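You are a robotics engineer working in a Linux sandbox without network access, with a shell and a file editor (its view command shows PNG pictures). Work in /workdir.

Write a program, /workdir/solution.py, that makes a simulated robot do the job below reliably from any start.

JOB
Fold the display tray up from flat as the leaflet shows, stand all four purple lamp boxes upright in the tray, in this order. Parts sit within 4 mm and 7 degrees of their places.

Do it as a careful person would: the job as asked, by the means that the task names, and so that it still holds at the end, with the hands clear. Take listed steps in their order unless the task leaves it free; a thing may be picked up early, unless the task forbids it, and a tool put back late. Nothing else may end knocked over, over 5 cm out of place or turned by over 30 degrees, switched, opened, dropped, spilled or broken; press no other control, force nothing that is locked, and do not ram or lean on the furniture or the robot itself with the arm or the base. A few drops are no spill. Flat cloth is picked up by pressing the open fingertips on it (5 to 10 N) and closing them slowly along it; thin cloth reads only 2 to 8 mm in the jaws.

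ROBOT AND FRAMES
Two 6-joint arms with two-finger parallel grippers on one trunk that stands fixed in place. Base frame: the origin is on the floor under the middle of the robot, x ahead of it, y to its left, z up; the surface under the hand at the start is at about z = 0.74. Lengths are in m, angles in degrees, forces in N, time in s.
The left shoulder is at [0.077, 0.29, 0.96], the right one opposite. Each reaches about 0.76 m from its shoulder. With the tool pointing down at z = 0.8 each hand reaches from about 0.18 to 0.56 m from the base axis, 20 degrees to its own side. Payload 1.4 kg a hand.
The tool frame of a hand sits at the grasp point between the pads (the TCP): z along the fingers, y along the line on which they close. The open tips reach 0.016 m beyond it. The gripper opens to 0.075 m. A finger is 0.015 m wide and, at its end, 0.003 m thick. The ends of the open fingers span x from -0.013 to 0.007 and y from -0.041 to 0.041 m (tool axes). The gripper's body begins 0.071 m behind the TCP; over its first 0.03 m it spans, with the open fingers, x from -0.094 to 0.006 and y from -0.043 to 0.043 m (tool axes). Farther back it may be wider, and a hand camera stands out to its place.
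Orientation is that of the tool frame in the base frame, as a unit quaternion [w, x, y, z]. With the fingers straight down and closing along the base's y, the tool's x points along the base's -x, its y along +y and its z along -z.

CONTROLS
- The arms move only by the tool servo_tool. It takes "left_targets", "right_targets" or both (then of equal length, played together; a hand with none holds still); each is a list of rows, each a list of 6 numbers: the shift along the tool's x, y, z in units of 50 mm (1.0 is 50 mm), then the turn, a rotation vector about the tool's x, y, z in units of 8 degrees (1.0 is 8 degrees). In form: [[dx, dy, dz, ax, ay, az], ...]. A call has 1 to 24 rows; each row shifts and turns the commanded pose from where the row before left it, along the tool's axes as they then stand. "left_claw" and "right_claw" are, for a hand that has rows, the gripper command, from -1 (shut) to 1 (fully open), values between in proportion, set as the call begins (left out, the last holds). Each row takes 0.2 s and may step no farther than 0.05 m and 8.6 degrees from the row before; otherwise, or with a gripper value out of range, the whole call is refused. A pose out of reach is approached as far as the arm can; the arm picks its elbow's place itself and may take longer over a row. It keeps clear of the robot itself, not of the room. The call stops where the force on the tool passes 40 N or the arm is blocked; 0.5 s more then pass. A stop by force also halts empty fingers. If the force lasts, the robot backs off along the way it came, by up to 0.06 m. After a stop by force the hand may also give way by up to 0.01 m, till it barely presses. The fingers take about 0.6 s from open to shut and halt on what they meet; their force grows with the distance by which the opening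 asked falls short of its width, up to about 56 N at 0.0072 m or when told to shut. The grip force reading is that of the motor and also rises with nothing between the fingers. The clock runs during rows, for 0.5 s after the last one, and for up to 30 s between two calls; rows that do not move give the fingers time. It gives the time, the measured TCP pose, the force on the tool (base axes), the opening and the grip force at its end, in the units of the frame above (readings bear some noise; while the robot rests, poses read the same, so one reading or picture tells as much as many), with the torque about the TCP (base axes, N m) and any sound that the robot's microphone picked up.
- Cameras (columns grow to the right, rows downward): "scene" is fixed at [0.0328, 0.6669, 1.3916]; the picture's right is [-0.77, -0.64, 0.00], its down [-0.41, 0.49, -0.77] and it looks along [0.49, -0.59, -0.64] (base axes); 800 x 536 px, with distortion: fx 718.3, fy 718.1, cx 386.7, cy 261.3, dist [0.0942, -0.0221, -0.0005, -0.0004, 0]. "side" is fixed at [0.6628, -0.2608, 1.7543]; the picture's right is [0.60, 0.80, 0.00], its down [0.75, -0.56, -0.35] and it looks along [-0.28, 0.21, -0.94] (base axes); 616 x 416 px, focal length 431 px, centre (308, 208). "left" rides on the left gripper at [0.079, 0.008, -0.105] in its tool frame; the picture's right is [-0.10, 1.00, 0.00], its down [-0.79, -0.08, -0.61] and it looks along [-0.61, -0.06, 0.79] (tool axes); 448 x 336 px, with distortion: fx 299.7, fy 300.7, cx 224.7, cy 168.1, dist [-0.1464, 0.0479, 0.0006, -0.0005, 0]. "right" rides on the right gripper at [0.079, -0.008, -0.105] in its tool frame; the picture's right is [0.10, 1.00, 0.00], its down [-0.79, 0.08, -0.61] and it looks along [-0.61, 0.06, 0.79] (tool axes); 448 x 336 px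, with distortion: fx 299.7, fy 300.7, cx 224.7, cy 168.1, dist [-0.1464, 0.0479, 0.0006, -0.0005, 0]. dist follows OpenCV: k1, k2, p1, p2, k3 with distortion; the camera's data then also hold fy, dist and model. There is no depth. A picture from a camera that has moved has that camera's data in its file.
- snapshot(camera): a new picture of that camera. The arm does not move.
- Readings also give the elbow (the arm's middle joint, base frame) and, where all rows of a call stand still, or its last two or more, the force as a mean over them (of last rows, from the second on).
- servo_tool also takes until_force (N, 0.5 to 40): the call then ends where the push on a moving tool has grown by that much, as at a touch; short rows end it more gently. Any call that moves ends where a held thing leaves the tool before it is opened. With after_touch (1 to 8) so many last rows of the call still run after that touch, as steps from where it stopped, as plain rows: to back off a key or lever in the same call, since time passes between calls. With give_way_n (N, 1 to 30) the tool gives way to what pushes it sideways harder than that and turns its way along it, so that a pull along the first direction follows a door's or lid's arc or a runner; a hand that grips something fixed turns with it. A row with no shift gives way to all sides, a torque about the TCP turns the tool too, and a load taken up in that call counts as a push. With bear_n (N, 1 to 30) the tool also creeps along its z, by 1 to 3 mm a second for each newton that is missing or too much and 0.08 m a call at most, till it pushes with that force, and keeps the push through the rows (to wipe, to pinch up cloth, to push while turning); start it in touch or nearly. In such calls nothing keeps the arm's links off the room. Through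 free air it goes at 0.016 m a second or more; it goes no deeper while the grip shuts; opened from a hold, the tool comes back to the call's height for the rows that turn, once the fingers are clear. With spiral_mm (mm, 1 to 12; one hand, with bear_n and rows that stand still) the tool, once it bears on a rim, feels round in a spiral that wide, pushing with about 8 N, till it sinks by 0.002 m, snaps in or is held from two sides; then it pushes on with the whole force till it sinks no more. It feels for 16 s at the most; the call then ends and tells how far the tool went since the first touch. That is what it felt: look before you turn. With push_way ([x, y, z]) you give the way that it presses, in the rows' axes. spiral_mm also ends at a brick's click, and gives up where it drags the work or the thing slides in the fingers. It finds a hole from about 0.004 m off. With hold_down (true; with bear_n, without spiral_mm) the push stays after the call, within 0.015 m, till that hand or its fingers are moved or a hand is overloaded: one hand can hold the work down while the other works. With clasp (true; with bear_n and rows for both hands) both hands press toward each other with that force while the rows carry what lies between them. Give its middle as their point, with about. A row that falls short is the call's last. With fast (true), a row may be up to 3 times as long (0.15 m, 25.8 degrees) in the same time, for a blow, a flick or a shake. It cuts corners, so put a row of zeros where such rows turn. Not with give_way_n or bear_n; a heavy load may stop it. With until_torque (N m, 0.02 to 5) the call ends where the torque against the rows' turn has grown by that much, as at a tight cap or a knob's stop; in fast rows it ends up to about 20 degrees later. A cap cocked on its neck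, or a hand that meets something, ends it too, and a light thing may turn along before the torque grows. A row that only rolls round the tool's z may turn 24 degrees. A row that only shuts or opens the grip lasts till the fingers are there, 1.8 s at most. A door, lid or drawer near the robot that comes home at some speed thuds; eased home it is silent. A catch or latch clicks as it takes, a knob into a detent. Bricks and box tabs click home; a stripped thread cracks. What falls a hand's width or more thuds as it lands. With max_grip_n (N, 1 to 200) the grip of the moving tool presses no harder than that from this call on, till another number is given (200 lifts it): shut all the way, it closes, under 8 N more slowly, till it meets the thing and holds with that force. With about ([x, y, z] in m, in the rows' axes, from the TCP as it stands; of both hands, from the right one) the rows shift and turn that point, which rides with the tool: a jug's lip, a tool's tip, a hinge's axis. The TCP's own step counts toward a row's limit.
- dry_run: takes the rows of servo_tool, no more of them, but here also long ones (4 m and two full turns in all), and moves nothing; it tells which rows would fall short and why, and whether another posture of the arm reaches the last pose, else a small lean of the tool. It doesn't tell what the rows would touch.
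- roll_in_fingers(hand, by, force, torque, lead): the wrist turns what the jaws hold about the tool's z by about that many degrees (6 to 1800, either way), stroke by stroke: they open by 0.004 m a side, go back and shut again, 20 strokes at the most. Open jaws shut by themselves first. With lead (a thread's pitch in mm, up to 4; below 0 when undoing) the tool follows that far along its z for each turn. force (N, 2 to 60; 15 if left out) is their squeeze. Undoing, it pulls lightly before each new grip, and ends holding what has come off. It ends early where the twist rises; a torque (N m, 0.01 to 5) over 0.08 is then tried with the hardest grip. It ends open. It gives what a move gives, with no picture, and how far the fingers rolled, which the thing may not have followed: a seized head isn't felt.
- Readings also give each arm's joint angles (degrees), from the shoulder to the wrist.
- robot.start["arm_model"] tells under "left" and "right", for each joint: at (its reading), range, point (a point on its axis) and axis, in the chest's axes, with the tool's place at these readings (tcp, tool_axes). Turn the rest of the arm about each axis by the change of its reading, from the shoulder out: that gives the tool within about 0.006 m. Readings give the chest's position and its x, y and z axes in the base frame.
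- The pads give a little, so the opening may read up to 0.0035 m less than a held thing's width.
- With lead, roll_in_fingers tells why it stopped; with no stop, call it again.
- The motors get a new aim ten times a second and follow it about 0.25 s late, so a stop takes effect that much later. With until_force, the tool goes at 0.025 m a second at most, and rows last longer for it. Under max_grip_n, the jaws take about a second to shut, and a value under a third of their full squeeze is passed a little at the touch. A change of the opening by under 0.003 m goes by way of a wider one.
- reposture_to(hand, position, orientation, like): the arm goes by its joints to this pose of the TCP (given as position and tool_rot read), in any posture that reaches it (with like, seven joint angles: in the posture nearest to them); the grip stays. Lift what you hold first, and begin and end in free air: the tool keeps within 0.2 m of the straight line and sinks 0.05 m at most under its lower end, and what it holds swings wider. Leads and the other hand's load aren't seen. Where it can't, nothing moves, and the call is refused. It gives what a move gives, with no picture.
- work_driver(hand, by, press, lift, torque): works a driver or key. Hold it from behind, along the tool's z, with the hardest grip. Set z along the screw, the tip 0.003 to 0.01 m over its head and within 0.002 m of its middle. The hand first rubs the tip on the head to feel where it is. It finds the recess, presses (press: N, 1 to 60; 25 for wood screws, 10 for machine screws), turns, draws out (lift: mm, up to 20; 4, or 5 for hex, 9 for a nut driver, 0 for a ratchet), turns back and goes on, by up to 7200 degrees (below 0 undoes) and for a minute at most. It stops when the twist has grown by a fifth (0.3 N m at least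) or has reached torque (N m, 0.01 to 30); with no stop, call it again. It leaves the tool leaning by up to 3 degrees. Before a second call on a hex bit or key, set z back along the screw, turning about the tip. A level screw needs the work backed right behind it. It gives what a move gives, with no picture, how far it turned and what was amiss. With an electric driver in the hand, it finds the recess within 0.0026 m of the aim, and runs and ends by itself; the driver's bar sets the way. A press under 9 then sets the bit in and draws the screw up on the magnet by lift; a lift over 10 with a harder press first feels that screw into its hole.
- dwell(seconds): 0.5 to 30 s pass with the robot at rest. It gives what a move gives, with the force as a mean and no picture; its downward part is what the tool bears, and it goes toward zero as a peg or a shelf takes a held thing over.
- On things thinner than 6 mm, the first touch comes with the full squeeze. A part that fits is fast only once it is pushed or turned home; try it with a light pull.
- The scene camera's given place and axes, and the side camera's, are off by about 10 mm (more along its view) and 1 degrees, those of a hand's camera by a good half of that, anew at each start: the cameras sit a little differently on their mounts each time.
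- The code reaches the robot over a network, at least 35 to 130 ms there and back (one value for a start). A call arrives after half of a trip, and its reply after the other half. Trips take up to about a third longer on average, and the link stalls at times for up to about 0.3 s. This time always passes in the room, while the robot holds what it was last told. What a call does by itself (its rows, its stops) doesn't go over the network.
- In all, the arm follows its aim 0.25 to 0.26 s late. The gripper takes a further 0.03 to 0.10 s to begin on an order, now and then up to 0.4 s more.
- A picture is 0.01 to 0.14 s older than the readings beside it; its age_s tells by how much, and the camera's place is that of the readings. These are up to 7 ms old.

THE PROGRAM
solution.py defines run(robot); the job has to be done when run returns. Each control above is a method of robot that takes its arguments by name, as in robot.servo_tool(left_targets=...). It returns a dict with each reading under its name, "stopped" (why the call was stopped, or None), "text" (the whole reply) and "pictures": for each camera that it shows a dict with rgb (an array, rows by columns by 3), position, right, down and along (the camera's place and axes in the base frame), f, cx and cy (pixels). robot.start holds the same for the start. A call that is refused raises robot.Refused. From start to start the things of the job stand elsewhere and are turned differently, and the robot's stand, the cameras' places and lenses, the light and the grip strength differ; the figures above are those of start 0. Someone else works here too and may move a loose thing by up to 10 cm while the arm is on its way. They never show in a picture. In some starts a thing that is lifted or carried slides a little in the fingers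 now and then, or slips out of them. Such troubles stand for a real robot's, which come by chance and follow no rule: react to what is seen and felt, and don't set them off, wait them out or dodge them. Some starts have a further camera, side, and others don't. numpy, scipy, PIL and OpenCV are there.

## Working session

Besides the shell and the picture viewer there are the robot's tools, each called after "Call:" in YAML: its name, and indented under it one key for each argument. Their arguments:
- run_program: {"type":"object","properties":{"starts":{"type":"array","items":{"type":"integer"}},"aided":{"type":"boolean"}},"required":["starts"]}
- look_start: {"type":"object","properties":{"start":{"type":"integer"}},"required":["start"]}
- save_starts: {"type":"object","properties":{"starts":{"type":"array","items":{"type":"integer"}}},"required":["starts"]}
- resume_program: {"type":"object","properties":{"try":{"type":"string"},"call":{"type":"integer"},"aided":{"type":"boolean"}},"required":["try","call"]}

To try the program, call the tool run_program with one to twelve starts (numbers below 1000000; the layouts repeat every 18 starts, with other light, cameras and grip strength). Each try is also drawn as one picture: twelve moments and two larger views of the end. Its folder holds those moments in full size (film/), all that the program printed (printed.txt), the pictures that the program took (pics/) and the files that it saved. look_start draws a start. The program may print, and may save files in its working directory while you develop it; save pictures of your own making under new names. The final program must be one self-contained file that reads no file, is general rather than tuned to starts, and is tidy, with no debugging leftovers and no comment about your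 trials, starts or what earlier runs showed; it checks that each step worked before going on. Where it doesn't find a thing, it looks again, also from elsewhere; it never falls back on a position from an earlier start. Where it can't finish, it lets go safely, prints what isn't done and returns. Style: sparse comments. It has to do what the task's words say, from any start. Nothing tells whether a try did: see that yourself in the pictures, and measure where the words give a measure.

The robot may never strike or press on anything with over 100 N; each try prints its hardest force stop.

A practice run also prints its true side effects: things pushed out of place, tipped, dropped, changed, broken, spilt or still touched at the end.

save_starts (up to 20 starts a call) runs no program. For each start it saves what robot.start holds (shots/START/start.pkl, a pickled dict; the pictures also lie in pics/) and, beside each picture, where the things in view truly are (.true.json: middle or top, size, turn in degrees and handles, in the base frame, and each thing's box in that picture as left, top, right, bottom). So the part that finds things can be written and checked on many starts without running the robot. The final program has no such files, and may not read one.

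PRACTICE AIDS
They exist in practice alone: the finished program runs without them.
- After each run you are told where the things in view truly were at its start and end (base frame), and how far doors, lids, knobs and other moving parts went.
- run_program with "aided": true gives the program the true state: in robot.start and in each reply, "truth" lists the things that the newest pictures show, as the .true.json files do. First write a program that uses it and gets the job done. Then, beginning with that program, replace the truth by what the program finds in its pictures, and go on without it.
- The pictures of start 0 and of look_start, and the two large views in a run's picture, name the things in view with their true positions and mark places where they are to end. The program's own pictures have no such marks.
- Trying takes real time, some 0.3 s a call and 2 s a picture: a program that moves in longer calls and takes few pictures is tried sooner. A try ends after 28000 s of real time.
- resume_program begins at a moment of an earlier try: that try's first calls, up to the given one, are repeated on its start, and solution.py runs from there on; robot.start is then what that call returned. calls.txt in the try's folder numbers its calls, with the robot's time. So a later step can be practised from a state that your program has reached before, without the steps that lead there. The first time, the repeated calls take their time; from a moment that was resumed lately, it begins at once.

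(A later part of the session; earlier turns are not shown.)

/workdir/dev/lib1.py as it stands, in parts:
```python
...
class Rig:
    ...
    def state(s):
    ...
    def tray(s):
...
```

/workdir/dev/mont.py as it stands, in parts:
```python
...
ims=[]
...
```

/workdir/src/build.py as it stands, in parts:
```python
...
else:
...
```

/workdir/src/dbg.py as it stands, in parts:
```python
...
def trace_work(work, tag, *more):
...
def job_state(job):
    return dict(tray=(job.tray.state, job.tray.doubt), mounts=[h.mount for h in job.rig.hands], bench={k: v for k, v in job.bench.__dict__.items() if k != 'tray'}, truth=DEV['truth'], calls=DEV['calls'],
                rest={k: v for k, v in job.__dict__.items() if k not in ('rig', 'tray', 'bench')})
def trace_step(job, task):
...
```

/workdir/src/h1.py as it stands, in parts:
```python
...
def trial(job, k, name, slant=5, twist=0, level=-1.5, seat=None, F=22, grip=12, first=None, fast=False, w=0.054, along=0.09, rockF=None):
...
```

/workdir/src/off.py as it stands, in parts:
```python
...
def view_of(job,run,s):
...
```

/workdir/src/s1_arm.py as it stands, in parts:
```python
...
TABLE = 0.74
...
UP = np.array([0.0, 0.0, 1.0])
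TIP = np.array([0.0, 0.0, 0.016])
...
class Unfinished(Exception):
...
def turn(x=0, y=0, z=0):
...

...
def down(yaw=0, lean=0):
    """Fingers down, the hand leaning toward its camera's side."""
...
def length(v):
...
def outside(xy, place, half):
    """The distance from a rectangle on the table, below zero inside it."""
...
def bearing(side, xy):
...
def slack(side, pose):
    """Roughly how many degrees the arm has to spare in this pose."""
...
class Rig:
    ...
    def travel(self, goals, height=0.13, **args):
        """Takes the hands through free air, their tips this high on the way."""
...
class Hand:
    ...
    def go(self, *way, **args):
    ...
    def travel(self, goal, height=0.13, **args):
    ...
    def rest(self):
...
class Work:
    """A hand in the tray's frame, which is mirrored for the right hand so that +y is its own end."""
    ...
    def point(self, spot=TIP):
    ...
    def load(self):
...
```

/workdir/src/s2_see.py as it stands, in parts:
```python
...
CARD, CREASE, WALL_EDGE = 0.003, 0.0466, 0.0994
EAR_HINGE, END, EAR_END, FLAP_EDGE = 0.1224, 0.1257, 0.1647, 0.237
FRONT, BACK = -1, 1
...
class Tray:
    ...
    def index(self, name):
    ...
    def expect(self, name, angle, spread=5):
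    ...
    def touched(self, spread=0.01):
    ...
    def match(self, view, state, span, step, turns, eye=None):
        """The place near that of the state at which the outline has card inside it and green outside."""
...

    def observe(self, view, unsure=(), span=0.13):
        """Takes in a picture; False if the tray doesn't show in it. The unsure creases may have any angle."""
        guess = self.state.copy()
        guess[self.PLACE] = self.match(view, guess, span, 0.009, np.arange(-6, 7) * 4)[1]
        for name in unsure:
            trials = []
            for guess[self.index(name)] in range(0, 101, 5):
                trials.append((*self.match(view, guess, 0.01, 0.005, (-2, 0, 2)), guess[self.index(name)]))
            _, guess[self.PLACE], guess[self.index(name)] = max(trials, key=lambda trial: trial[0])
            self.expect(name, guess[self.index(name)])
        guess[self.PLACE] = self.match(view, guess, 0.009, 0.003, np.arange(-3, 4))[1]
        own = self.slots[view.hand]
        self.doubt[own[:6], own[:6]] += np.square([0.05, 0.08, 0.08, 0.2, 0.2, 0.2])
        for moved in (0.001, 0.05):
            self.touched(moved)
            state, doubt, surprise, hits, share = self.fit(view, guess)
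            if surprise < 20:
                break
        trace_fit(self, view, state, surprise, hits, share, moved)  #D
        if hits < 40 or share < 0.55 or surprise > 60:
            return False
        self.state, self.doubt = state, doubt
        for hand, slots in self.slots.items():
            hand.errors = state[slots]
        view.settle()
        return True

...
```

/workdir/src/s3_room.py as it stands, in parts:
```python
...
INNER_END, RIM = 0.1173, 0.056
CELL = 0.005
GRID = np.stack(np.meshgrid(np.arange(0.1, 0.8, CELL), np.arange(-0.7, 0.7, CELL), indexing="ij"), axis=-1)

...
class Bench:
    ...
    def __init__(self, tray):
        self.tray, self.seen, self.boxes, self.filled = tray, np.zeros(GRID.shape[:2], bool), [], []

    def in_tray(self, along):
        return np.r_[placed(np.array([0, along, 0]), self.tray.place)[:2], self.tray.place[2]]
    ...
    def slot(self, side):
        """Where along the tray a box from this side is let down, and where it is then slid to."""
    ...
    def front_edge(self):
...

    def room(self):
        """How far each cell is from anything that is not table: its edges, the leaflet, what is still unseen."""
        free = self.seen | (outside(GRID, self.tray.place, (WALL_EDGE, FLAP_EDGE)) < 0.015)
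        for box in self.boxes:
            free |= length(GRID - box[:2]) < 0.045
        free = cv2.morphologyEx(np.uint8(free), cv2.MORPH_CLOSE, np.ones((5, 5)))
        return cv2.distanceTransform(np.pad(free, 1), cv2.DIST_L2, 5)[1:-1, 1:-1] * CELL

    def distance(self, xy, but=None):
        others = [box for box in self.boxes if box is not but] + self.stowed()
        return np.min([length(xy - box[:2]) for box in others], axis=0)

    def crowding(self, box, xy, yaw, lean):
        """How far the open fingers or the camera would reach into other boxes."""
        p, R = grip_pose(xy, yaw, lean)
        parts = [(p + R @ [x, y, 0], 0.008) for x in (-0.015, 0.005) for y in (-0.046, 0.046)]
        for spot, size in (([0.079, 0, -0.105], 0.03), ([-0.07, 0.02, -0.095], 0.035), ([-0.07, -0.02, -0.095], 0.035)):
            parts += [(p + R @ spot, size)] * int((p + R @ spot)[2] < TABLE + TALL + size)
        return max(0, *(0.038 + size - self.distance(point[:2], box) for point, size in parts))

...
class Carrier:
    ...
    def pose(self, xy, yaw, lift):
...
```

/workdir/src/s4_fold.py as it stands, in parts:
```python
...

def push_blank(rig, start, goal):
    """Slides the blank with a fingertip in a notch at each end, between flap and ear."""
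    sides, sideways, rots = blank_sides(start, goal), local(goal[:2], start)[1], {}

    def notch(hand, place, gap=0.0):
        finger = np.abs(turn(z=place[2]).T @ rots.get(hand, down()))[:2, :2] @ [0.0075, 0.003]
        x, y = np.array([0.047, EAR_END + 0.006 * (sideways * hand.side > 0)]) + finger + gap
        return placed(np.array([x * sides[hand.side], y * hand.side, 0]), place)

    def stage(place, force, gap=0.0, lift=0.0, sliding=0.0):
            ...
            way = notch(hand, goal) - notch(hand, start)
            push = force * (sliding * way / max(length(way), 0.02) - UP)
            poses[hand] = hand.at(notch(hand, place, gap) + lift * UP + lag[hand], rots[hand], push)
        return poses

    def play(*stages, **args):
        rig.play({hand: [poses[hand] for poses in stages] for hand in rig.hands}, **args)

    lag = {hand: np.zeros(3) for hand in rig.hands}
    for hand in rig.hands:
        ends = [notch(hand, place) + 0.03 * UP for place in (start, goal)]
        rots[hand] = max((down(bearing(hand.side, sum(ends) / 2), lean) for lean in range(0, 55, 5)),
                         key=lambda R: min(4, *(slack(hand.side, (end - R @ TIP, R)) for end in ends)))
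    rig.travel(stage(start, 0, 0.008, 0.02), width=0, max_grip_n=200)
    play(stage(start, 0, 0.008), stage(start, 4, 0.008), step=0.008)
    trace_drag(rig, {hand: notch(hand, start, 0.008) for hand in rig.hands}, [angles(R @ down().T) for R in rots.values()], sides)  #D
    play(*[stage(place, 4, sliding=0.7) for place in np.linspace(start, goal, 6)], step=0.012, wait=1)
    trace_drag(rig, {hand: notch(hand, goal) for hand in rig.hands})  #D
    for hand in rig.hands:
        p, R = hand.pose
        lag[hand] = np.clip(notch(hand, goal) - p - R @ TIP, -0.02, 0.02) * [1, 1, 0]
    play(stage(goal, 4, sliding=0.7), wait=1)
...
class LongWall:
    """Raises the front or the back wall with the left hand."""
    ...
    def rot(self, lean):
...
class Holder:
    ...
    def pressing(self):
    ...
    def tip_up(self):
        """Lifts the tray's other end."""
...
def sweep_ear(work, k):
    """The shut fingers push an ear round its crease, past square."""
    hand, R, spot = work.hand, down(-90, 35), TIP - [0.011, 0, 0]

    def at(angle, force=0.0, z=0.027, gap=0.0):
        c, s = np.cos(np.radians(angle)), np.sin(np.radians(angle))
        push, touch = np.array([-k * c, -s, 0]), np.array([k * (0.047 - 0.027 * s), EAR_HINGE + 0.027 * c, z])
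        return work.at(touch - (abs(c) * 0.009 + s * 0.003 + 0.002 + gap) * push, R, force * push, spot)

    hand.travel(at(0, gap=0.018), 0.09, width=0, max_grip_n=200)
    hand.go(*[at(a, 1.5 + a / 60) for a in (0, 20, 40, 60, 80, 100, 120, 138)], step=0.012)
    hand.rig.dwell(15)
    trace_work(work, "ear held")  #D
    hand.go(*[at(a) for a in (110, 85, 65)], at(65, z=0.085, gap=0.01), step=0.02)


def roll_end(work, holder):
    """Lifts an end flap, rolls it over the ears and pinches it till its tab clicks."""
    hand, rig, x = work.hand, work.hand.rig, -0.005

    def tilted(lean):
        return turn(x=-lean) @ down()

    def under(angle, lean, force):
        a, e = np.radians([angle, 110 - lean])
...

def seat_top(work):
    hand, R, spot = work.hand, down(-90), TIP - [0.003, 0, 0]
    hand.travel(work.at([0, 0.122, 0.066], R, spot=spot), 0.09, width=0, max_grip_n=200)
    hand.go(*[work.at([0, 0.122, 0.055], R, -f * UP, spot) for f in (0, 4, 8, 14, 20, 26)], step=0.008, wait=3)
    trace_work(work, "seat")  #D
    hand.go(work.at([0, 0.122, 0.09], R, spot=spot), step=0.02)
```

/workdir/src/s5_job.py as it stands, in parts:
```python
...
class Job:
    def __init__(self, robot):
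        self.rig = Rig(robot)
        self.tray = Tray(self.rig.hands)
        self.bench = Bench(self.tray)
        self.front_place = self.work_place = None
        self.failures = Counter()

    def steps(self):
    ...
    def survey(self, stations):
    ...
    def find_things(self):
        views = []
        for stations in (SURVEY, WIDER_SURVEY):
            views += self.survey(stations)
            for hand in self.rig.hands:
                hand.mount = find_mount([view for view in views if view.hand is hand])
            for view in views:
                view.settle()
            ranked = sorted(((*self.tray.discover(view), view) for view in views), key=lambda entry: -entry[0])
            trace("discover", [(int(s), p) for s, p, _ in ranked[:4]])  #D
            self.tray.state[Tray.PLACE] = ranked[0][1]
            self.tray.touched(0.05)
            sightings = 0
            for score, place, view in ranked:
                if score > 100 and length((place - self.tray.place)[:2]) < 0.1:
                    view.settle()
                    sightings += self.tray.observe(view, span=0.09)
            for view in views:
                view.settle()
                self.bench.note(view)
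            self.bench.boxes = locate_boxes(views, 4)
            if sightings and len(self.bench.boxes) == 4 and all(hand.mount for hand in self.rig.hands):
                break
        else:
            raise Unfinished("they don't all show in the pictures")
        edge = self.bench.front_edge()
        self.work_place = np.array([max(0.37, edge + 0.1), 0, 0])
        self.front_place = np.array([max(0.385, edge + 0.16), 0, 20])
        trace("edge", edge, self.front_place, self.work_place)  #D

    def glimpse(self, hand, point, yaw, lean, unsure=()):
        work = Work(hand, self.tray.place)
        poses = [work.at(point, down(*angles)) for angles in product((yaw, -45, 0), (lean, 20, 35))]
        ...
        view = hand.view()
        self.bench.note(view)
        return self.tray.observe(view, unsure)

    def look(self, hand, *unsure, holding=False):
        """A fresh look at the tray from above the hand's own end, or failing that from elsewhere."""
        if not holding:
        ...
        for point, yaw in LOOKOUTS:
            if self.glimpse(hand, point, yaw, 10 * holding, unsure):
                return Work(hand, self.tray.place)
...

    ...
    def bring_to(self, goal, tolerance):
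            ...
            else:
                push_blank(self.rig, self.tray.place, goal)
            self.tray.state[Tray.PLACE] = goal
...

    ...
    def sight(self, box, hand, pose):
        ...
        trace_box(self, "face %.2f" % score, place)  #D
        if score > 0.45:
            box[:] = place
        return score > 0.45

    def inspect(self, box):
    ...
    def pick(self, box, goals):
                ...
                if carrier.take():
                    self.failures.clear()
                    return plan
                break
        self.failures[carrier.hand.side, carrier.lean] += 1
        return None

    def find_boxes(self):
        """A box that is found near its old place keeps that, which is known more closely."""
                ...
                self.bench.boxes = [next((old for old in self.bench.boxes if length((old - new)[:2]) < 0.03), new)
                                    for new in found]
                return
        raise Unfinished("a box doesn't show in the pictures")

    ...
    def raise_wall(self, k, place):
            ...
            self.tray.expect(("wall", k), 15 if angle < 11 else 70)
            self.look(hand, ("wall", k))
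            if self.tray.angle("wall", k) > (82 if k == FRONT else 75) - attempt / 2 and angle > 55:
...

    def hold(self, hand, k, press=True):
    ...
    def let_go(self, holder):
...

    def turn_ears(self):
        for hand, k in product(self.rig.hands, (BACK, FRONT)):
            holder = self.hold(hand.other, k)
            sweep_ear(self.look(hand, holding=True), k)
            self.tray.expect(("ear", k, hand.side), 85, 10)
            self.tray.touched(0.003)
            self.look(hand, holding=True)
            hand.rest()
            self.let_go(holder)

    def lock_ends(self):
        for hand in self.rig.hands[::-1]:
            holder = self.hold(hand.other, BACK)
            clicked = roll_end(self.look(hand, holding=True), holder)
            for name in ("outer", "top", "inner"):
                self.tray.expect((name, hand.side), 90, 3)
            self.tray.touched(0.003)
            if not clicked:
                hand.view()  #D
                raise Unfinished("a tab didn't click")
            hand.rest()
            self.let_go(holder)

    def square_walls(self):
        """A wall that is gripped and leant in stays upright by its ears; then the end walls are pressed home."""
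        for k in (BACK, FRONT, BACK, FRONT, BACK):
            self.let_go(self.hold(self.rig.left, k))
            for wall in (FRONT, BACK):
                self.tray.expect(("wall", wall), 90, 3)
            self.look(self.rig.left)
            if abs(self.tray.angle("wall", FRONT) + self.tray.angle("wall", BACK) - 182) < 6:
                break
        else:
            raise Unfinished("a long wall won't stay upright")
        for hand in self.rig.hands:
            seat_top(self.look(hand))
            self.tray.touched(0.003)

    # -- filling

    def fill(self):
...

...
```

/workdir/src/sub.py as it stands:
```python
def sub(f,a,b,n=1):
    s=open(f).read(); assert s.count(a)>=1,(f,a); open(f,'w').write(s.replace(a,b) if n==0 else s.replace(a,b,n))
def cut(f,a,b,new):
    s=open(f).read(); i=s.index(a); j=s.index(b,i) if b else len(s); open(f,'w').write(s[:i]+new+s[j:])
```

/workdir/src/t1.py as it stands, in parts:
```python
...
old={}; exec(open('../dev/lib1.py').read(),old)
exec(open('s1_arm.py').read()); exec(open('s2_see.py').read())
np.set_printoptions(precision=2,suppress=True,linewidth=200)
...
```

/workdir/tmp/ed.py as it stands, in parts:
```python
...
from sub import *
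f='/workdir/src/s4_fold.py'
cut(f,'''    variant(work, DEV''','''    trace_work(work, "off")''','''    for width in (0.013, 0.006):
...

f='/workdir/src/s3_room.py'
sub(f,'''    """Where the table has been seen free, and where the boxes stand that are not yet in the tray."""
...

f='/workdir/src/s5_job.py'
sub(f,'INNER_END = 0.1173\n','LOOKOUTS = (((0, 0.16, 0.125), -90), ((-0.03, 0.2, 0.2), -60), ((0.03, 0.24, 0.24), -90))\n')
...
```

```bash
cd /workdir; ls runs/052_start15/film runs/052_start15/pics | head -30 | tr '\n' ' '; python3 dev/mont.py /tmp/m.png 2 560 runs/052_start15/pics/000_scene.png runs/052_start15/film/$(ls runs/052_start15/film | sed -n 2p); grep -o -h '"name": "leaflet[^}]*}' -r shots/*/pics/*.true.json 2>/dev/null | head -2 | cut -c1-300; ls shots | tr '\n' ' '
```

```text
runs/052_start15/film: 00_0s.png 01_31s.png 02_70s.png 03_95s.png 04_136s.png 05_172s.png 06_241s.png 07_328s.png 08_488s.png 09_612s.png 10_802s.png 11_875s.png  runs/052_start15/pics: 000_left.json 000_left.png 000_right.json 000_right.png 000_scene.json 000_scene.png 000_side.json 000_side.png 005_left.json 005_left.png 006_right.json 006_right.png 008_left.json 008_left.png 009_right.json 0 1 10 11 12 13 14 15 16 17 2 3 4 5 7 8 9 
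```

View /tmp/m.png

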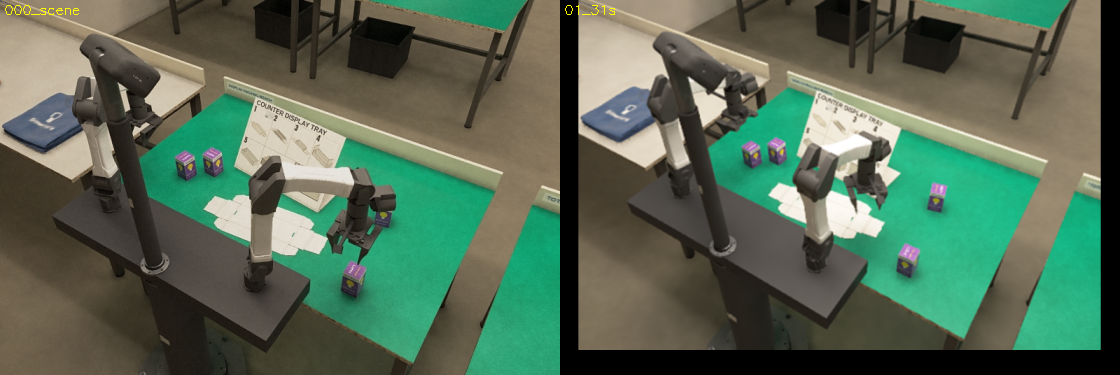

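```bash
cd /workdir; python3 - <<'E'
import json,glob
for s in [0,1,2,3,4,5,7,8,9,10,11,12,13,14,15,16,17]:
    for f in sorted(glob.glob('shots/%d/pics/*.true.json'%s)):
        d=json.load(open(f)); d=d if isinstance(d,list) else d.get('things',d)
        L=[x for x in d if 'leaflet' in x['name']]
        if L: print(s,{k:v for k,v in L[0].items() if k in('centre','size','yaw','tilt')}); break
E
python3 dev/mont.py /tmp/m.png 1 700 runs/052_start15/film/03_95s.png
```

```text
(no output)
```

View /tmp/m.png

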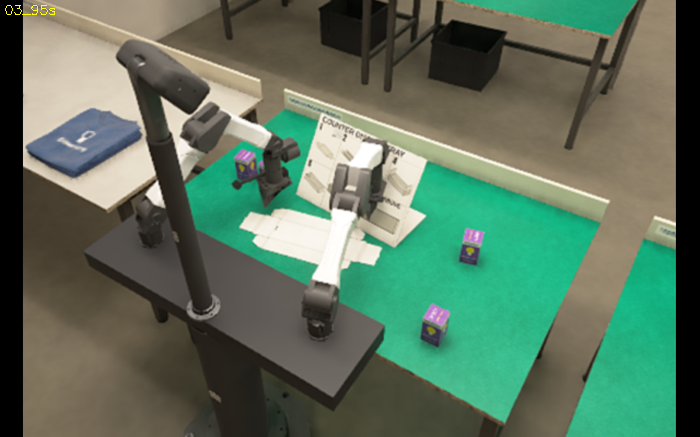

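```bash
cd /workdir; grep -l -i leaflet -r shots runs start0 --include=*.json 2>/dev/null | head; grep -l -i leaflet -r dev 2>/dev/null | head; cat > src/t6.py <<'E'
from off import *
import matplotlib; 
E
cat > src/t6.py <<'E'
from off import *
import re
ims=[]
for run in sys.argv[1:]:
    s=pickle.load(open('/workdir/runs/%s/ck_raising_the_front.pkl'%run,'rb'))
    seen=s['bench']['seen']; im=np.zeros(seen.shape+(3,),np.uint8); im[seen]=(0,150,0)
    im[outside(GRID,s['tray'][0][18:21],(WALL_EDGE,FLAP_EDGE))<0]=(200,200,200)
    for b in s['bench']['boxes']: im[outside(GRID,b,(.027,.027))<0]=(200,0,200)
    for x in (0.3,0.4,0.5,0.6): im[int((x-.1)/CELL),::2]=(255,255,0)
    im=np.ascontiguousarray(im[::-1,::-1]); cv2.putText(im,run[4:]+' fx%.2f'%s['rest']['front_place'][0],(2,135),0,0.4,(255,255,255)); ims.append(im)
while len(ims)%4: ims.append(ims[0]*0)
Image.fromarray(np.vstack([np.hstack(ims[i:i+4]) for i in range(0,len(ims),4)])).save('/tmp/m.png')
E
cd src; python3 t6.py 050_start{2,3,4,5,7} 051_start{8,9,10,11,12,13,14,15,16,17}
```

```text
dev/b6.py
```

View /tmp/m.png

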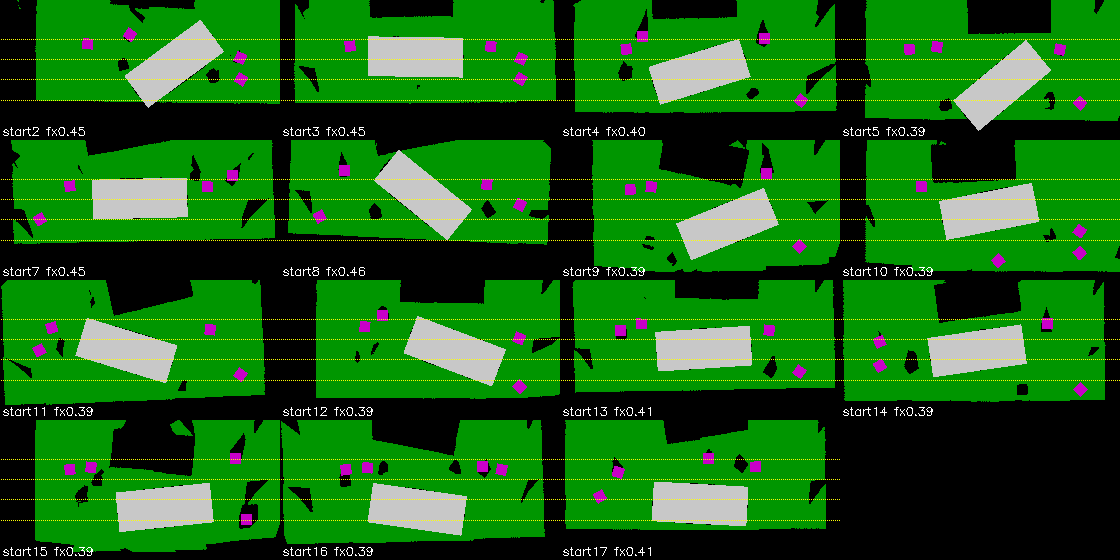

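```bash
cd /workdir/src; cat > t7.py <<'E'
from off import *
ims=[]
for run,call in (('050_start3',456),('050_start7',415),('052_start8',383)):
    job,shots=load(run); s=[s for s in shots if s['call']==call][0]; v=view_of(job,run,s)
    im=np.array(Image.open(s['file']).convert('RGB')); m=np.uint8(np.dstack([v.purple,v.table,v.yellow])*255)[20:-20,20:-20]
    ims.append(np.vstack([im,m]))
Image.fromarray(np.hstack(ims)).resize((1008,504)).save('/tmp/m.png')
E
python3 t7.py; grep -h " face 0.6" ../runs/05[012]_*/log.txt | cut -c1-100; grep -h " stowed 0.6" ../runs/05[012]_*/log.txt | cut -c1-150
```

```text
451/832 face 0.68 [ 0.245 -0.593 45.   ] err [ 2.3 -4.3] yaw 0 z 0.788 tilt 0
486/868 face 0.68 [ 0.334 -0.502 54.   ] err [4.2 2.3] yaw 1 z 0.788 tilt 0
481/897 face 0.60 [  0.573  -0.356 270.101] err [-107.9  -34.4] yaw 3 z 0.788 tilt 0
527/974 face 0.60 [  0.573  -0.356 450.101] err [-107.6  -33.9] yaw 3 z 0.788 tilt 0
459/801 stowed 0.67 [ 0.366 -0.043 88.892] [-0.001 -0.035] [-0.    -0.031] err [-1.9  2. ] yaw -1 z 0.791 tilt 0
```

View /tmp/m.png

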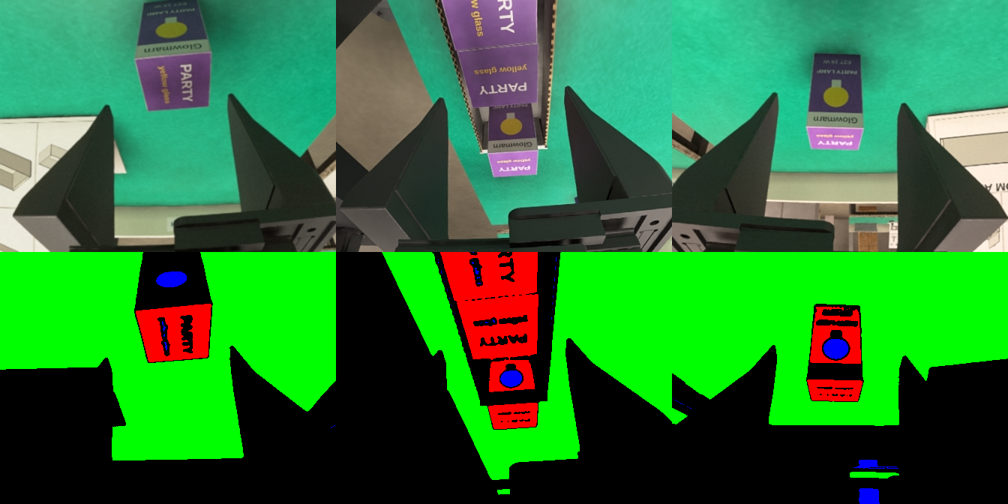

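```bash
cd /workdir/src; python3 - <<'E'
from sub import *
cut('s2_see.py','    def observe(self','        guess[self.PLACE] = self.match(view, guess, 0.009','''    def observe(self, view, choices=(), span=0.13):
        """Takes in a picture; False if the tray doesn't show in it. Choices are ways in which creases may stand."""
        guess, trials = self.state.copy(), []
        guess[self.PLACE] = self.match(view, guess, span, 0.009, np.arange(-6, 7) * 4)[1]
        for folds in choices:
            guess[list(map(self.index, folds))] = list(folds.values())
            trials.append((*self.match(view, guess, 0.01, 0.004, (-2, 0, 2)), folds))
        if trials:
            trace("choices", [(int(s), *f.values()) for s, _, f in trials if len(trials) < 10])  #D
            _, guess[self.PLACE], folds = max(trials, key=lambda trial: trial[0])
            for name, angle in folds.items():
                guess[self.index(name)] = angle
                self.expect(name, angle)
''')
sub('s5_job.py','def glimpse(self, hand, point, yaw, lean, unsure=()):','def glimpse(self, hand, point, yaw, lean, choices=()):')
sub('s5_job.py','return self.tray.observe(view, unsure)','return self.tray.observe(view, choices)')
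sub('s5_job.py','def look(self, hand, *unsure, holding=False):','def look(self, hand, choices=(), holding=False):')
sub('s5_job.py','10 * holding, unsure)','10 * holding, choices)')
sub('s5_job.py','self.look(hand, ("wall", k))','self.look(hand, [{("wall", k): a} for a in range(0, 101, 5)])')
E
cat > t8.py <<'E'
from off import *
def trace(*a): pass
for run in sys.argv[1:]:
    job,shots=load(run); log=open('/workdir/runs/%s/log.txt'%run).read().split('\n')
    calls=[int(l.split('/')[0]) for l in log if ' ear held ' in l]; out=[]
    for c,(side,k) in zip(calls,product((1,-1),(BACK,FRONT))):
        i=[i for i,s in enumerate(shots) if s['call']>c][0]
        for s in shots[i-1:i+1]:
            h=getattr(job.rig,s['hand']); h.mount=s['mount']; job.tray.state=s['state'].copy(); h.errors=job.tray.state[job.tray.slots[h]]
            v=view_of(job,run,s); g=job.tray.state.copy(); g[18:21]=job.tray.match(v,g,0.02,0.005,(-2,0,2))[1]; sc=[]
            for a in (0,25,50,85):
                g[job.tray.index(('ear',k,side))]=a; sc.append(job.tray.match(v,g,0.01,0.004,(-2,0,2))[0])
            out.append(('B' if s is shots[i-1] else 'A')+','.join('%d'%(x-max(sc)) for x in sc))
    print(run,' '.join(out))
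E
python3 t8.py 050_start{2,3,4,7} 051_start{9,11,12,14,17} 052_start{8,15}
```

```text
050_start2 B0,-16,-17,-17 A-26,0,-2,-2 B0,-23,-24,-24 A-30,0,-4,-4 B0,-18,-18,-18 A-23,0,-2,-2 B0,-22,-24,-25 A-35,0,-8,-7
050_start3 B0,-12,-15,-15 A-25,0,-2,-2 B0,-12,-12,-12 A-34,0,-6,-6 B0,-11,-14,-14 A-26,0,-2,-2 B0,-18,-21,-21 A-31,0,-4,-4
050_start4 B0,-18,-19,-19 A-25,0,-2,-2 B0,-17,-20,-20 A-31,0,-4,-4 B0,-17,-21,-21 A-26,0,-4,-4 B0,-18,-20,-21 A-31,0,-6,-6
050_start7 B0,-18,-21,-21 A-23,0,-2,-2 B0,-17,-19,-19 A-34,0,-6,-6 B0,-11,-12,-12 A-24,0,-2,-2 B0,-19,-21,-22 A-40,0,-12,-12
051_start9 B0,-13,-13,-14 A-24,0,-2,-2 B0,-15,-18,-18 A-33,0,-6,-6 B0,-21,-24,-24 A-26,0,-4,-4 B0,-19,-22,-22 A-30,0,-4,-4
051_start11 B0,-17,-18,-19 A-28,0,-4,-4 B0,-17,-19,-20 A-29,0,-4,-4 B0,-19,-19,-20 A-25,0,-2,-2 B0,-19,-22,-22 A-31,0,-4,-4
051_start12 B0,-17,-19,-19 A-26,0,-4,-4 B0,-16,-18,-19 A-30,0,-4,-4 B0,-9,-12,-12 A-28,0,-4,-4 B0,-18,-21,-21 A-24,0,-3,-3
051_start14 B0,-11,-15,-15 A-24,0,-2,-2 B0,-20,-22,-23 A-30,0,-3,-3 B0,-17,-18,-18 A-25,0,-2,-2 B0,-19,-21,-22 A-31,0,-4,-4
051_start17 B0,-18,-20,-20 A-30,0,-4,-4 B0,-16,-19,-19 A-29,0,-3,-3 B0,-15,-17,-17 A-27,0,-2,-2 B0,-21,-24,-25 A-37,0,-10,-10
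052_start8 B0,-15,-17,-17 A-26,0,-2,-2 B0,-20,-25,-25 A-34,0,-6,-6 B0,-23,-24,-25 A-27,0,-4,-4 B0,-22,-24,-24 A-30,0,-4,-4
052_start15 B0,-17,-20,-20 A-29,0,-4,-4 B0,-10,-11,-11 A-29,0,-3,-4 B0,-18,-20,-21 A-25,0,-2,-2 B0,-19,-21,-21 A-32,0,-4,-4
```

```bash
cd /workdir/src; python3 - <<'E'
from sub import *
cut('s4_fold.py','def roll_end','def seat_top','''class EndWall:
    """Rolls an end flap over the ears till its tab clicks into the floor."""
    X = -0.005
    FOLDS = (90, 85, 95), (51, 40, 70), (30, 25, 10), (10, 5, 5)

    def __init__(self, work):
        self.work, self.hand, self.rig = work, work.hand, work.hand.rig

    def at(self, y, z, lean=0, force=(0, 0), finger=0.0):
        return self.work.at([self.X, y, z], turn(x=-lean) @ down(), [0, *force], TIP + [0, finger, 0])

    def under(self, angle, lean, force):
        a, e = np.radians([angle, 110 - lean])
        y, z = 0.114 * np.array([np.cos(a), np.sin(a)]) - 0.028 * np.array([np.cos(e), np.sin(e)])
        return self.at(END + 0.002 + y, CARD / 2 + z, lean, force * np.array([-np.sin(a + 0.6), np.cos(a + 0.6)]))

    def roll(self, holder):
        """With the tray tipped up the shut fingers get under the flap; they raise it and fold it inward."""
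        hand, under = self.hand, self.under
        hand.travel(self.at(0.26, 0.09, 25), width=0, max_grip_n=200)
        hand.go(self.at(0.26, 0.014, 45))
        holder.tip_up()
        hand.go(self.at(0.222, 0.014, 45), step=0.02)
        self.rig.play({hand: [under(24, 45, 1), under(28, 45, 1), under(32, 44, 1.5), under(36, 42, 1.5)],
                       holder.hand: holder.pressing()}, step=0.015)
        trace_work(self.work, "lift")  #D
        hand.go(under(48, 34, 2), under(60, 24, 2), under(72, 12, 2), step=0.015)
        trace_work(self.work, "raise")  #D
        hand.go(self.at(0.14, 0.088, 0, (-2, 0), -0.025), width=0.05, step=0.015)
        for y, z, *force in ((0.115, 0.088, -3, 0), (0.097, 0.078, -3, -2), (0.086, 0.062, -2, -3), (0.085, 0.045, 0, -4)):
            hand.go(self.at(y, z, 0, force, -0.025), step=0.01)
            trace_work(self.work, "roll")  #D

    def roll_again(self):
        """The outer finger pushes a wall that has sprung back upright, and the inner one folds it down."""
        self.hand.travel(self.at(0.205, 0.07, 45, finger=0.025), width=0.05, max_grip_n=200)
        for y, z, lean, *force in ((0.2, 0.025, 45, 0, 0), (0.155, 0.026, 45, -1, 0), (0.131, 0.035, 45, -3, 0),
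                                   (0.132, 0.042, 22, -3, -2), (0.135, 0.045, 0, 0, -4)):
            self.hand.go(self.at(y, z, lean, force, 0.025), step=0.012)
            trace_work(self.work, "again")  #D

    def lock(self):
        """True if the tab clicked."""
        hand, clicks = self.hand, self.rig.clicks
        for y, z, width in ((0.113, 0.028, 0.034), (0.12, 0.02, 0.022)):
            hand.go(self.at(y, z, 0, (0, -4)), width=width, step=0.01)
            trace_work(self.work, "tuck")  #D
        for width in (0.013, 0.006):
            hand.go(self.at(0.12, 0.026, 0, (0, -2)), width=width, wait=3)
        trace_work(self.work, "clamp")  #D
        for _ in range(10):
            if self.rig.clicks == clicks:
                self.stroke(clicks)
        hand.go(width=0.04, wait=2, max_grip_n=200)
        hand.go(self.at(0.12, 0.1))
        trace_work(self.work, "off")  #D
        return self.rig.clicks > clicks

    def stroke(self, clicks):
        """Gripping lightly, the fingers slide down the outer wall and draw the inner one into its slot."""
        hand, rig = self.hand, self.rig
        hand.go(self.at(0.12, 0.032), width=0.013, wait=2, max_grip_n=200)
        hand.go(width=0, wait=3, max_grip_n=7)
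        trace_work(self.work, "light", rig.last[hand.name + "_gripper_force"])  #D
        if rig.last[hand.name + "_gripper_force"] < 24:
            for force in (20, 27, 33):
                if rig.clicks == clicks and self.work.point()[2] > 0.014:
                    hand.go(self.at(0.12, 0.026, 0, (0, -force)), wait=1)
                    trace_work(self.work, "drag", force, rig.last[hand.name + "_gripper_force"])  #D
            hand.go(self.at(0.12, 0.018, 0, (0, -2)))


''')
cut('s5_job.py','    def turn_ears','    # -- filling','''    def turn_ears(self):
        for hand, k in product(self.rig.hands, (BACK, FRONT)):
            self.turn_ear(hand, k)

    def turn_ear(self, hand, k):
        ear = "ear", k, hand.side
        for _ in range(3):
            holder = self.hold(hand.other, k)
            sweep_ear(self.look(hand, holding=True), k)
            self.tray.touched(0.003)
            self.look(hand, [{ear: 0}, {ear: 85}], holding=True)
            hand.rest()
            self.let_go(holder)
            if self.tray.angle(*ear) > 45:
                return
        raise Unfinished("an ear won't stay in")

    def lock_ends(self):
        for hand in self.rig.hands[::-1]:
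            self.lock_end(hand)

    def lock_end(self, hand):
        """The ear of a long wall that leans out is in the flap's way, so each new try holds the other wall."""
        creases = [(name, hand.side) for name in ("outer", "top", "inner")]
        for k in self.HOLDS:  #D
        for k in (BACK, FRONT, BACK, BACK):
            holder = self.hold(hand.other, k)
            end = EndWall(self.look(hand, holding=True))
            if self.tray.angle(*creases[0]) < 40:
                end.roll(holder)
            else:
                end.roll_again()
            choices = EndWall.FOLDS[:1] if end.lock() else EndWall.FOLDS
            self.tray.touched(0.003)
            self.look(hand, [dict(zip(creases, folds)) for folds in choices], holding=True)
            hand.rest()
            self.let_go(holder)
            if self.tray.angle(*creases[0]) > 75:
                return
        raise Unfinished("a tab won't click home")

    def square_walls(self):
        """A wall that is gripped and leant in stays upright by its ears; then the end walls are pressed home."""
        for _ in range(3):
            for k in (FRONT, BACK):
                self.let_go(self.hold(self.rig.left, k))
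            for k in (FRONT, BACK):
                self.tray.expect(("wall", k), 90, 3)
            self.look(self.rig.left)
            if abs(self.tray.angle("wall", FRONT) + self.tray.angle("wall", BACK) - 182) < 6:
                break
        else:
            raise Unfinished("a long wall won't stay upright")
        for hand in self.rig.hands:
            seat_top(self.look(hand))
            self.tray.touched(0.003)

'''.replace("        for k in self.HOLDS:  #D\n",""))
# leaflet
sub('s3_room.py','''        self.tray, self.seen, self.boxes, self.filled = tray, np.zeros(GRID.shape[:2], bool), [], []
''','''        self.tray, self.seen, self.boxes, self.filled = tray, np.zeros(GRID.shape[:2], bool), [], []
        self.leaflet = None
''')
cut('s3_room.py','    def room(self)','    def distance','''    def free(self):
        free = self.seen | (outside(GRID, self.tray.place, (WALL_EDGE, FLAP_EDGE)) < 0.015)
        for box in self.boxes:
            free |= length(GRID - box[:2]) < 0.045
        return cv2.morphologyEx(np.uint8(free), cv2.MORPH_CLOSE, np.ones((5, 5)))

    def room(self):
        """How far each cell is from anything that is not table: its edges, the leaflet, what is still unseen."""
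        return cv2.distanceTransform(np.pad(self.free(), 1), cv2.DIST_L2, 5)[1:-1, 1:-1] * CELL

    def find_leaflet(self):
        """For each y, the x at which the leaflet's stand begins."""
        covered = (1 - self.free()) * (GRID[..., 0] > 0.45) * (np.abs(GRID[..., 1]) < 0.42)
        covered = cv2.dilate(cv2.morphologyEx(covered, cv2.MORPH_OPEN, np.ones((9, 19))), np.ones((1, 7)))
        self.leaflet = np.where(covered, GRID[..., 0], 2).min(axis=0)

    def leaflet_gap(self, pose):
        """How far the hand stays from the leaflet, which leans back."""
        x, y, z = (pose[0] + HULL @ pose[1].T).T
        return (np.interp(y, GRID[0, :, 1], self.leaflet) + 0.3 * (z - TABLE) - x).min()

''')
sub('s3_room.py','''CELL = 0.005
''','''HULL = np.array([(x, y, z) for x, z in ((0, 0.016), (-0.094, -0.071), (-0.09, -0.17), (0.1, -0.105))
                 for y in (-0.045, 0, 0.045)])
CELL = 0.005
''')
sub('s3_room.py','''        """How far the open fingers or the camera would reach into other boxes."""''','''        """How far the hand would reach into other boxes or the leaflet."""''')
sub('s3_room.py','''        return max(0, *(0.038 + size - self.distance(point[:2], box) for point, size in parts))''','''        return max(0, 0.01 - self.leaflet_gap((p, R)),
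                   *(0.038 + size - self.distance(point[:2], box) for point, size in parts))''')
sub('s4_fold.py','def push_blank(rig, start, goal):','def push_blank(rig, bench, start, goal):')
cut('s4_fold.py','    lag = {hand: np.zeros(3) for hand in rig.hands}\n    for hand in rig.hands:\n        ends','    rig.travel(stage(start, 0, 0.008, 0.02)','''    def ease(hand, R):
        poses = [(notch(hand, place, 0.008) - R @ TIP, R) for place in (start, goal)]
        return min(4, *(min(slack(hand.side, (p + 0.03 * UP, R)), 150 * bench.leaflet_gap((p, R))) for p, R in poses))

    lag = {hand: np.zeros(3) for hand in rig.hands}
    for hand in rig.hands:
        yaw = bearing(hand.side, (notch(hand, start) + notch(hand, goal)) / 2)
        rots[hand] = max((down(yaw, lean) for lean in range(0, 55, 5)), key=lambda R: ease(hand, R))
''')
sub('s5_job.py','push_blank(self.rig, self.tray.place, goal)','push_blank(self.rig, self.bench, self.tray.place, goal)')
sub('s5_job.py','''        edge = self.bench.front_edge()
        self.work_place = np.array([max(0.37, edge + 0.1), 0, 0])
        self.front_place = np.array([max(0.385, edge + 0.16), 0, 20])
        trace("edge", edge, self.front_place, self.work_place)  #D
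''','''        self.bench.find_leaflet()
        edge, limit = self.bench.front_edge(), max(0.36, self.bench.leaflet.min() - 0.17)
        self.work_place = np.array([max(min(0.37, limit), edge + 0.1), 0, 0])
        self.front_place = np.array([max(min(0.385, limit), edge + 0.16), 0, 20])
        trace("edge", edge, self.bench.leaflet.min(), self.front_place, self.work_place)  #D
''')
# lid threshold
sub('s5_job.py','''        self.failures = Counter()
''','''        self.failures, self.surveyed = Counter(), False
''')
sub('s5_job.py','''        if score > 0.45:
            box[:] = place
        return score > 0.45
''','''        # A box's side can pass for a faint lid, so that counts only right after a survey.
        found = score > (0.45 if self.surveyed else 0.66)
        if found:
            box[:] = place
        return found
''')
sub('s5_job.py','''                    self.failures.clear()
''','''                    self.failures, self.surveyed = Counter(), False
''')
sub('s5_job.py','''        self.failures[carrier.hand.side, carrier.lean] += 1
        return None''','''        self.failures[carrier.hand.side, carrier.lean] += 1
        self.find_boxes()
        return None''')
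sub('s5_job.py','''                                    for new in found]
''','''                                    for new in found]
                self.surveyed = True
''')
E
cat > t6.py <<'E'
from off import *
for run in sys.argv[1:]:
    job,_=load(run); s=pickle.load(open('/workdir/runs/%s/ck_clearing_room_to.pkl'%run,'rb'))
    job.tray.state=s['tray'][0]; job.bench.__dict__.update(s['bench']); job.bench.find_leaflet()
    print(run[4:], ' '.join('%2.0f'%(v*100) if v<1 else '..' for v in job.bench.leaflet[50:231:8]), '%.3f'%job.bench.leaflet.min())
w=LongWall(job.rig.left,FRONT)
for x in (0.35,0.36,0.385):
    w.work=Work(job.rig.left,np.array([x,0,20])); w.slant=5
    print(x,[round(slack(1,w.work.at(np.array([-0.069,0.09,z]),w.rot(a)))) for a in (-2,30) for z in (0,0.09)])
E
python3 t6.py 050_start{2,3,4,5,7} 051_start{8,9,10,11,12,13,14,15,16,17}
```

```text
start2 .. .. .. .. 76 75 75 75 75 75 76 76 76 76 77 77 .. .. .. .. .. .. .. 0.745
start3 .. .. .. .. .. .. .. 72 72 72 72 72 72 72 72 72 72 72 .. .. .. .. .. 0.715
start4 .. .. .. .. .. .. .. 72 72 71 71 71 71 71 71 71 71 71 .. .. .. .. .. 0.705
start5 .. .. 63 63 63 63 63 63 63 63 63 63 63 63 .. .. .. .. .. .. .. .. .. 0.625
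start7 .. .. .. .. .. .. .. .. .. .. 77 77 76 75 75 74 74 74 74 .. .. .. .. 0.735
start8 .. .. .. .. .. .. .. .. .. 77 77 76 76 76 76 76 76 76 .. .. .. .. .. 0.755
start9 .. .. .. .. .. 68 59 59 59 59 60 60 61 62 63 64 65 .. .. .. .. .. .. 0.585
start10 .. .. .. .. .. .. .. 60 60 60 60 59 59 59 59 59 59 59 .. .. .. .. .. 0.585
start11 .. .. .. .. .. 71 70 69 68 67 66 65 64 64 64 65 .. .. .. .. .. .. .. 0.640
start12 .. .. .. 68 68 68 68 68 68 68 68 69 69 69 69 .. .. .. .. .. .. .. .. 0.675
start13 .. .. .. .. 71 71 71 71 71 71 71 71 71 71 71 .. .. .. .. .. .. .. .. 0.705
start14 .. .. .. .. .. .. 65 64 63 63 62 62 61 61 60 60 60 68 .. .. .. .. .. 0.600
start15 .. .. .. .. 67 53 53 53 53 54 54 55 55 55 56 56 .. .. .. .. .. .. .. 0.530
start16 .. .. .. .. .. .. 75 64 64 64 64 65 66 67 67 68 69 69 .. .. .. .. .. 0.640
start17 .. .. .. .. .. 75 74 73 73 72 71 70 70 70 70 70 76 .. .. .. .. .. .. 0.695
0.35 [52, 44, 42, 26]
0.36 [53, 44, 40, 24]
0.385 [58, 43, 35, 20]
```

```bash
cd /workdir/src; sed -i 's/np.ones((9, 19))/np.ones((9, 13))/' s3_room.py; cat > h3.py <<'E'
def HOOK(job, steps):
    job.bench.find_leaflet(); hold = job.hold; n = [0]
    def forced(hand, k, press=True):
        n[0] += 1
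        return hold(hand, FRONT if n[0] == 1 else BACK if n[0] == 2 else k, press)
    job.hold = forced
    return steps
E
python3 build.py dev 5 7 ../runs/051_start8/ck_locking_the_end.pkl h3.py
```

```text
1564 lines
```

Call:
resume_program:
  try: "051_start8"
  call: 336
  aided: true

```text
start 8: the program crashed; ended at 652 s after 0 calls; force stops 0; side effects: none; picture: runs/053_start8/film.png
truly, at the start (base frame, m): display tray middle [0.517, 0.008, 0.741], turned -126.0 degrees; purple lamp box middle [0.613, 0.399, 0.788], turned 17.0 degrees; purple lamp box middle [0.413, 0.233, 0.788], turned 7.0 degrees; purple lamp box middle [0.453, -0.329, 0.788], turned 126.0 degrees; purple lamp box middle [0.577, -0.255, 0.788], turned -71.0 degrees; display tray right inner wall middle [0.393, -0.163, 0.741], turned to -0.0 degrees (shut 90.0, open 0.0); display tray right wall top middle [0.41, -0.14, 0.741], turned to -0.0 degrees (shut 90.0, open 0.0); display tray right back ear middle [0.492, -0.149, 0.741], turned to 0.0 degrees (shut 90.0, open 0.0)
truly, at the end (base frame, m): display tray middle [0.365, 0.008, 0.741], turned -85.0 degrees; purple lamp box middle [0.613, 0.399, 0.788], turned 17.0 degrees; purple lamp box middle [0.385, 0.512, 0.788], turned 32.0 degrees; purple lamp box middle [0.493, -0.487, 0.788], turned 155.0 degrees; purple lamp box middle [0.586, -0.315, 0.788], turned -92.0 degrees; display tray left front ear middle [0.324, 0.13, 0.769], turned to 83.0 degrees (shut 90.0, open 0.0); display tray front wall middle [0.316, 0.004, 0.768], turned to 82.7 degrees (shut 90.0, open 0.0); display tray left back ear middle [0.386, 0.136, 0.77], turned to 80.4 degrees (shut 90.0, open 0.0); display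 tray left outer wall middle [0.352, 0.16, 0.742], turned to 0.2 degrees (shut 90.0, open 0.0); display tray back wall middle [0.416, 0.013, 0.768], turned to 79.7 degrees (shut 90.0, open 0.0); display tray left wall top middle [0.349, 0.19, 0.742], turned to 0.1 degrees (shut 90.0, open 0.0); display tray left inner wall middle [0.347, 0.219, 0.742], turned to -0.1 degrees (shut 90.0, open 0.0); display tray right front ear middle [0.346, -0.118, 0.769], turned to 86.2 degrees (shut 90.0, open 0.0); display tray right back ear middle [0.408, -0.115, 0.77], turned to 78.7 degrees (shut 90.0, open 0.0); display tray right outer wall middle [0.379, -0.144, 0.742], turned to 0.5 degrees (shut 90.0, open 0.0); display tray right inner wall middle [0.384, -0.202, 0.742], turned to 0.0 degrees (shut 90.0, open 0.0)
truly, parts that move: display tray right inner wall turns from 90 (shut) to 0 (open) degrees: -0 at the start, -0 to 0.2 on the way, 0 at the end; display tray right wall top turns from 90 (shut) to 0 (open) degrees: -0 at the start, -0.1 to 0.1 on the way, -0 at the end; display tray right back ear turns from 90 (shut) to 0 (open) degrees: 0 at the start, -0.3 to 132.7 on the way, 78.7 at the end; display tray right front ear turns from 90 (shut) to 0 (open) degrees: 0 at the start, -5.1 to 144.7 on the way, 86.2 at the end; display tray right outer wall turns from 90 (shut) to 0 (open) degrees: 0 at the start, -0.2 to 0.9 on the way, 0.5 at the end; display tray front wall turns from 90 (shut) to 0 (open) degrees: -0 at the start, -0 to 138.5 on the way, 82.7 at the end; display tray left front ear turns from 90 (shut) to 0 (open) degrees: 0 at the start, -5.1 to 139.6 on the way, 83 at the end; display tray left outer wall turns from 90 (shut) to 0 (open) degrees: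 0 at the start, -0.1 to 1.4 on the way, 0.2 at the end
Traceback (most recent call last):
  File "solution.py", line 1486, in run
    trace_step(job, task)  #D
    ~~~~~~~~~~^^^^^^^^^^^
  File "solution.py", line 1542, in trace_step
    pickle.dump(job_state(job), open('ck_%s.pkl' % '_'.join(task.split()[:3]), 'wb')); pickle.dump(DEV['shots'], open('shots.pkl', 'wb'))
    ~~~~~~~~~~~^^^^^^^^^^^^^^^^^^^^^^^^^^^^^^^^^^^^^^^^^^^^^^^^^^^^^^^^^^^^^^^^^^^^^^
AttributeError: Can't get local object 'HOOK.<locals>.forced'
```

```bash
cd /workdir/src; sed -i "s/if k not in ('rig', 'tray', 'bench')})/if k not in ('rig', 'tray', 'bench') and not callable(v)})/" dbg.py; python3 build.py dev 5 7 ../runs/051_start8/ck_locking_the_end.pkl h3.py
```

```text
1564 lines
```

Call:
resume_program:
  try: "051_start8"
  call: 336
  aided: true

```text
start 8: the program ran to its end; ended at 961 s after 218 calls; force stops 0; side effects: none; picture: runs/054_start8/film.png
truly, at the start (base frame, m): display tray middle [0.517, 0.008, 0.741], turned -126.0 degrees; purple lamp box middle [0.613, 0.399, 0.788], turned 17.0 degrees; purple lamp box middle [0.413, 0.233, 0.788], turned 7.0 degrees; purple lamp box middle [0.453, -0.329, 0.788], turned 126.0 degrees; purple lamp box middle [0.577, -0.255, 0.788], turned -71.0 degrees; display tray right inner wall middle [0.393, -0.163, 0.741], turned to -0.0 degrees (shut 90.0, open 0.0); display tray right wall top middle [0.41, -0.14, 0.741], turned to -0.0 degrees (shut 90.0, open 0.0); display tray right back ear middle [0.492, -0.149, 0.741], turned to 0.0 degrees (shut 90.0, open 0.0)
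truly, at the end (base frame, m): display tray middle [0.373, 0.051, 0.741], turned -95.0 degrees; purple lamp box middle [0.613, 0.399, 0.788], turned 17.0 degrees; purple lamp box middle [0.385, 0.512, 0.788], turned 32.0 degrees; purple lamp box middle [0.493, -0.487, 0.788], turned 155.0 degrees; purple lamp box middle [0.586, -0.315, 0.788], turned -92.0 degrees; display tray left wall top middle [0.384, 0.173, 0.795], turned to 80.7 degrees (shut 90.0, open 0.0); display tray right inner wall middle [0.36, -0.109, 0.785], turned to 71.9 degrees (shut 90.0, open 0.0); display tray right wall top middle [0.358, -0.125, 0.764], turned to 41.0 degrees (shut 90.0, open 0.0); display tray left outer wall middle [0.384, 0.177, 0.768], turned to 89.5 degrees (shut 90.0, open 0.0); display tray left inner wall middle [0.383, 0.169, 0.77], turned to 98.5 degrees (shut 90.0, open 0.0); display tray right outer wall middle [0.36, -0.099, 0.751], turned to 20.9 degrees (shut 90.0, open 0.0); display tray right front ear middle [0.337, -0.07, 0.766], turned to 85.9 degrees (shut 90.0, open 0.0); display tray right back ear middle [0.389, -0.077, 0.766], turned to 79.5 degrees (shut 90.0, open 0.0); display tray front wall middle [0.327, 0.055, 0.768], turned to 91.4 degrees (shut 90.0, open 0.0); display tray back wall middle [0.419, 0.047, 0.768], turned to 90.0 degrees (shut 90.0, open 0.0)
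truly, parts that move: display tray right inner wall turns from 90 (shut) to 0 (open) degrees: -0 at the start, -0 to 121.2 on the way, 71.9 at the end; display tray right wall top turns from 90 (shut) to 0 (open) degrees: -0 at the start, -0 to 73.2 on the way, 41 at the end; display tray right back ear turns from 90 (shut) to 0 (open) degrees: 0 at the start, 0 to 90.3 on the way, 79.5 at the end; display tray left front ear turns from 90 (shut) to 0 (open) degrees: 83 at the start, 82.8 to 90.2 on the way, 89.4 at the end; display tray front wall turns from 90 (shut) to 0 (open) degrees: 82.7 at the start, 81.7 to 91.7 on the way, 91.4 at the end; display tray left back ear turns from 90 (shut) to 0 (open) degrees: 80.4 at the start, 80.2 to 90.1 on the way, 89.4 at the end; display tray left outer wall turns from 90 (shut) to 0 (open) degrees: 0.2 at the start, 0 to 90.5 on the way, 89.5 at the end; display tray back wall turns from 90 (shut) to 0 (open) degrees: 79.7 at the start, 77.5 to 91.6 on the way, 90 at the end
```

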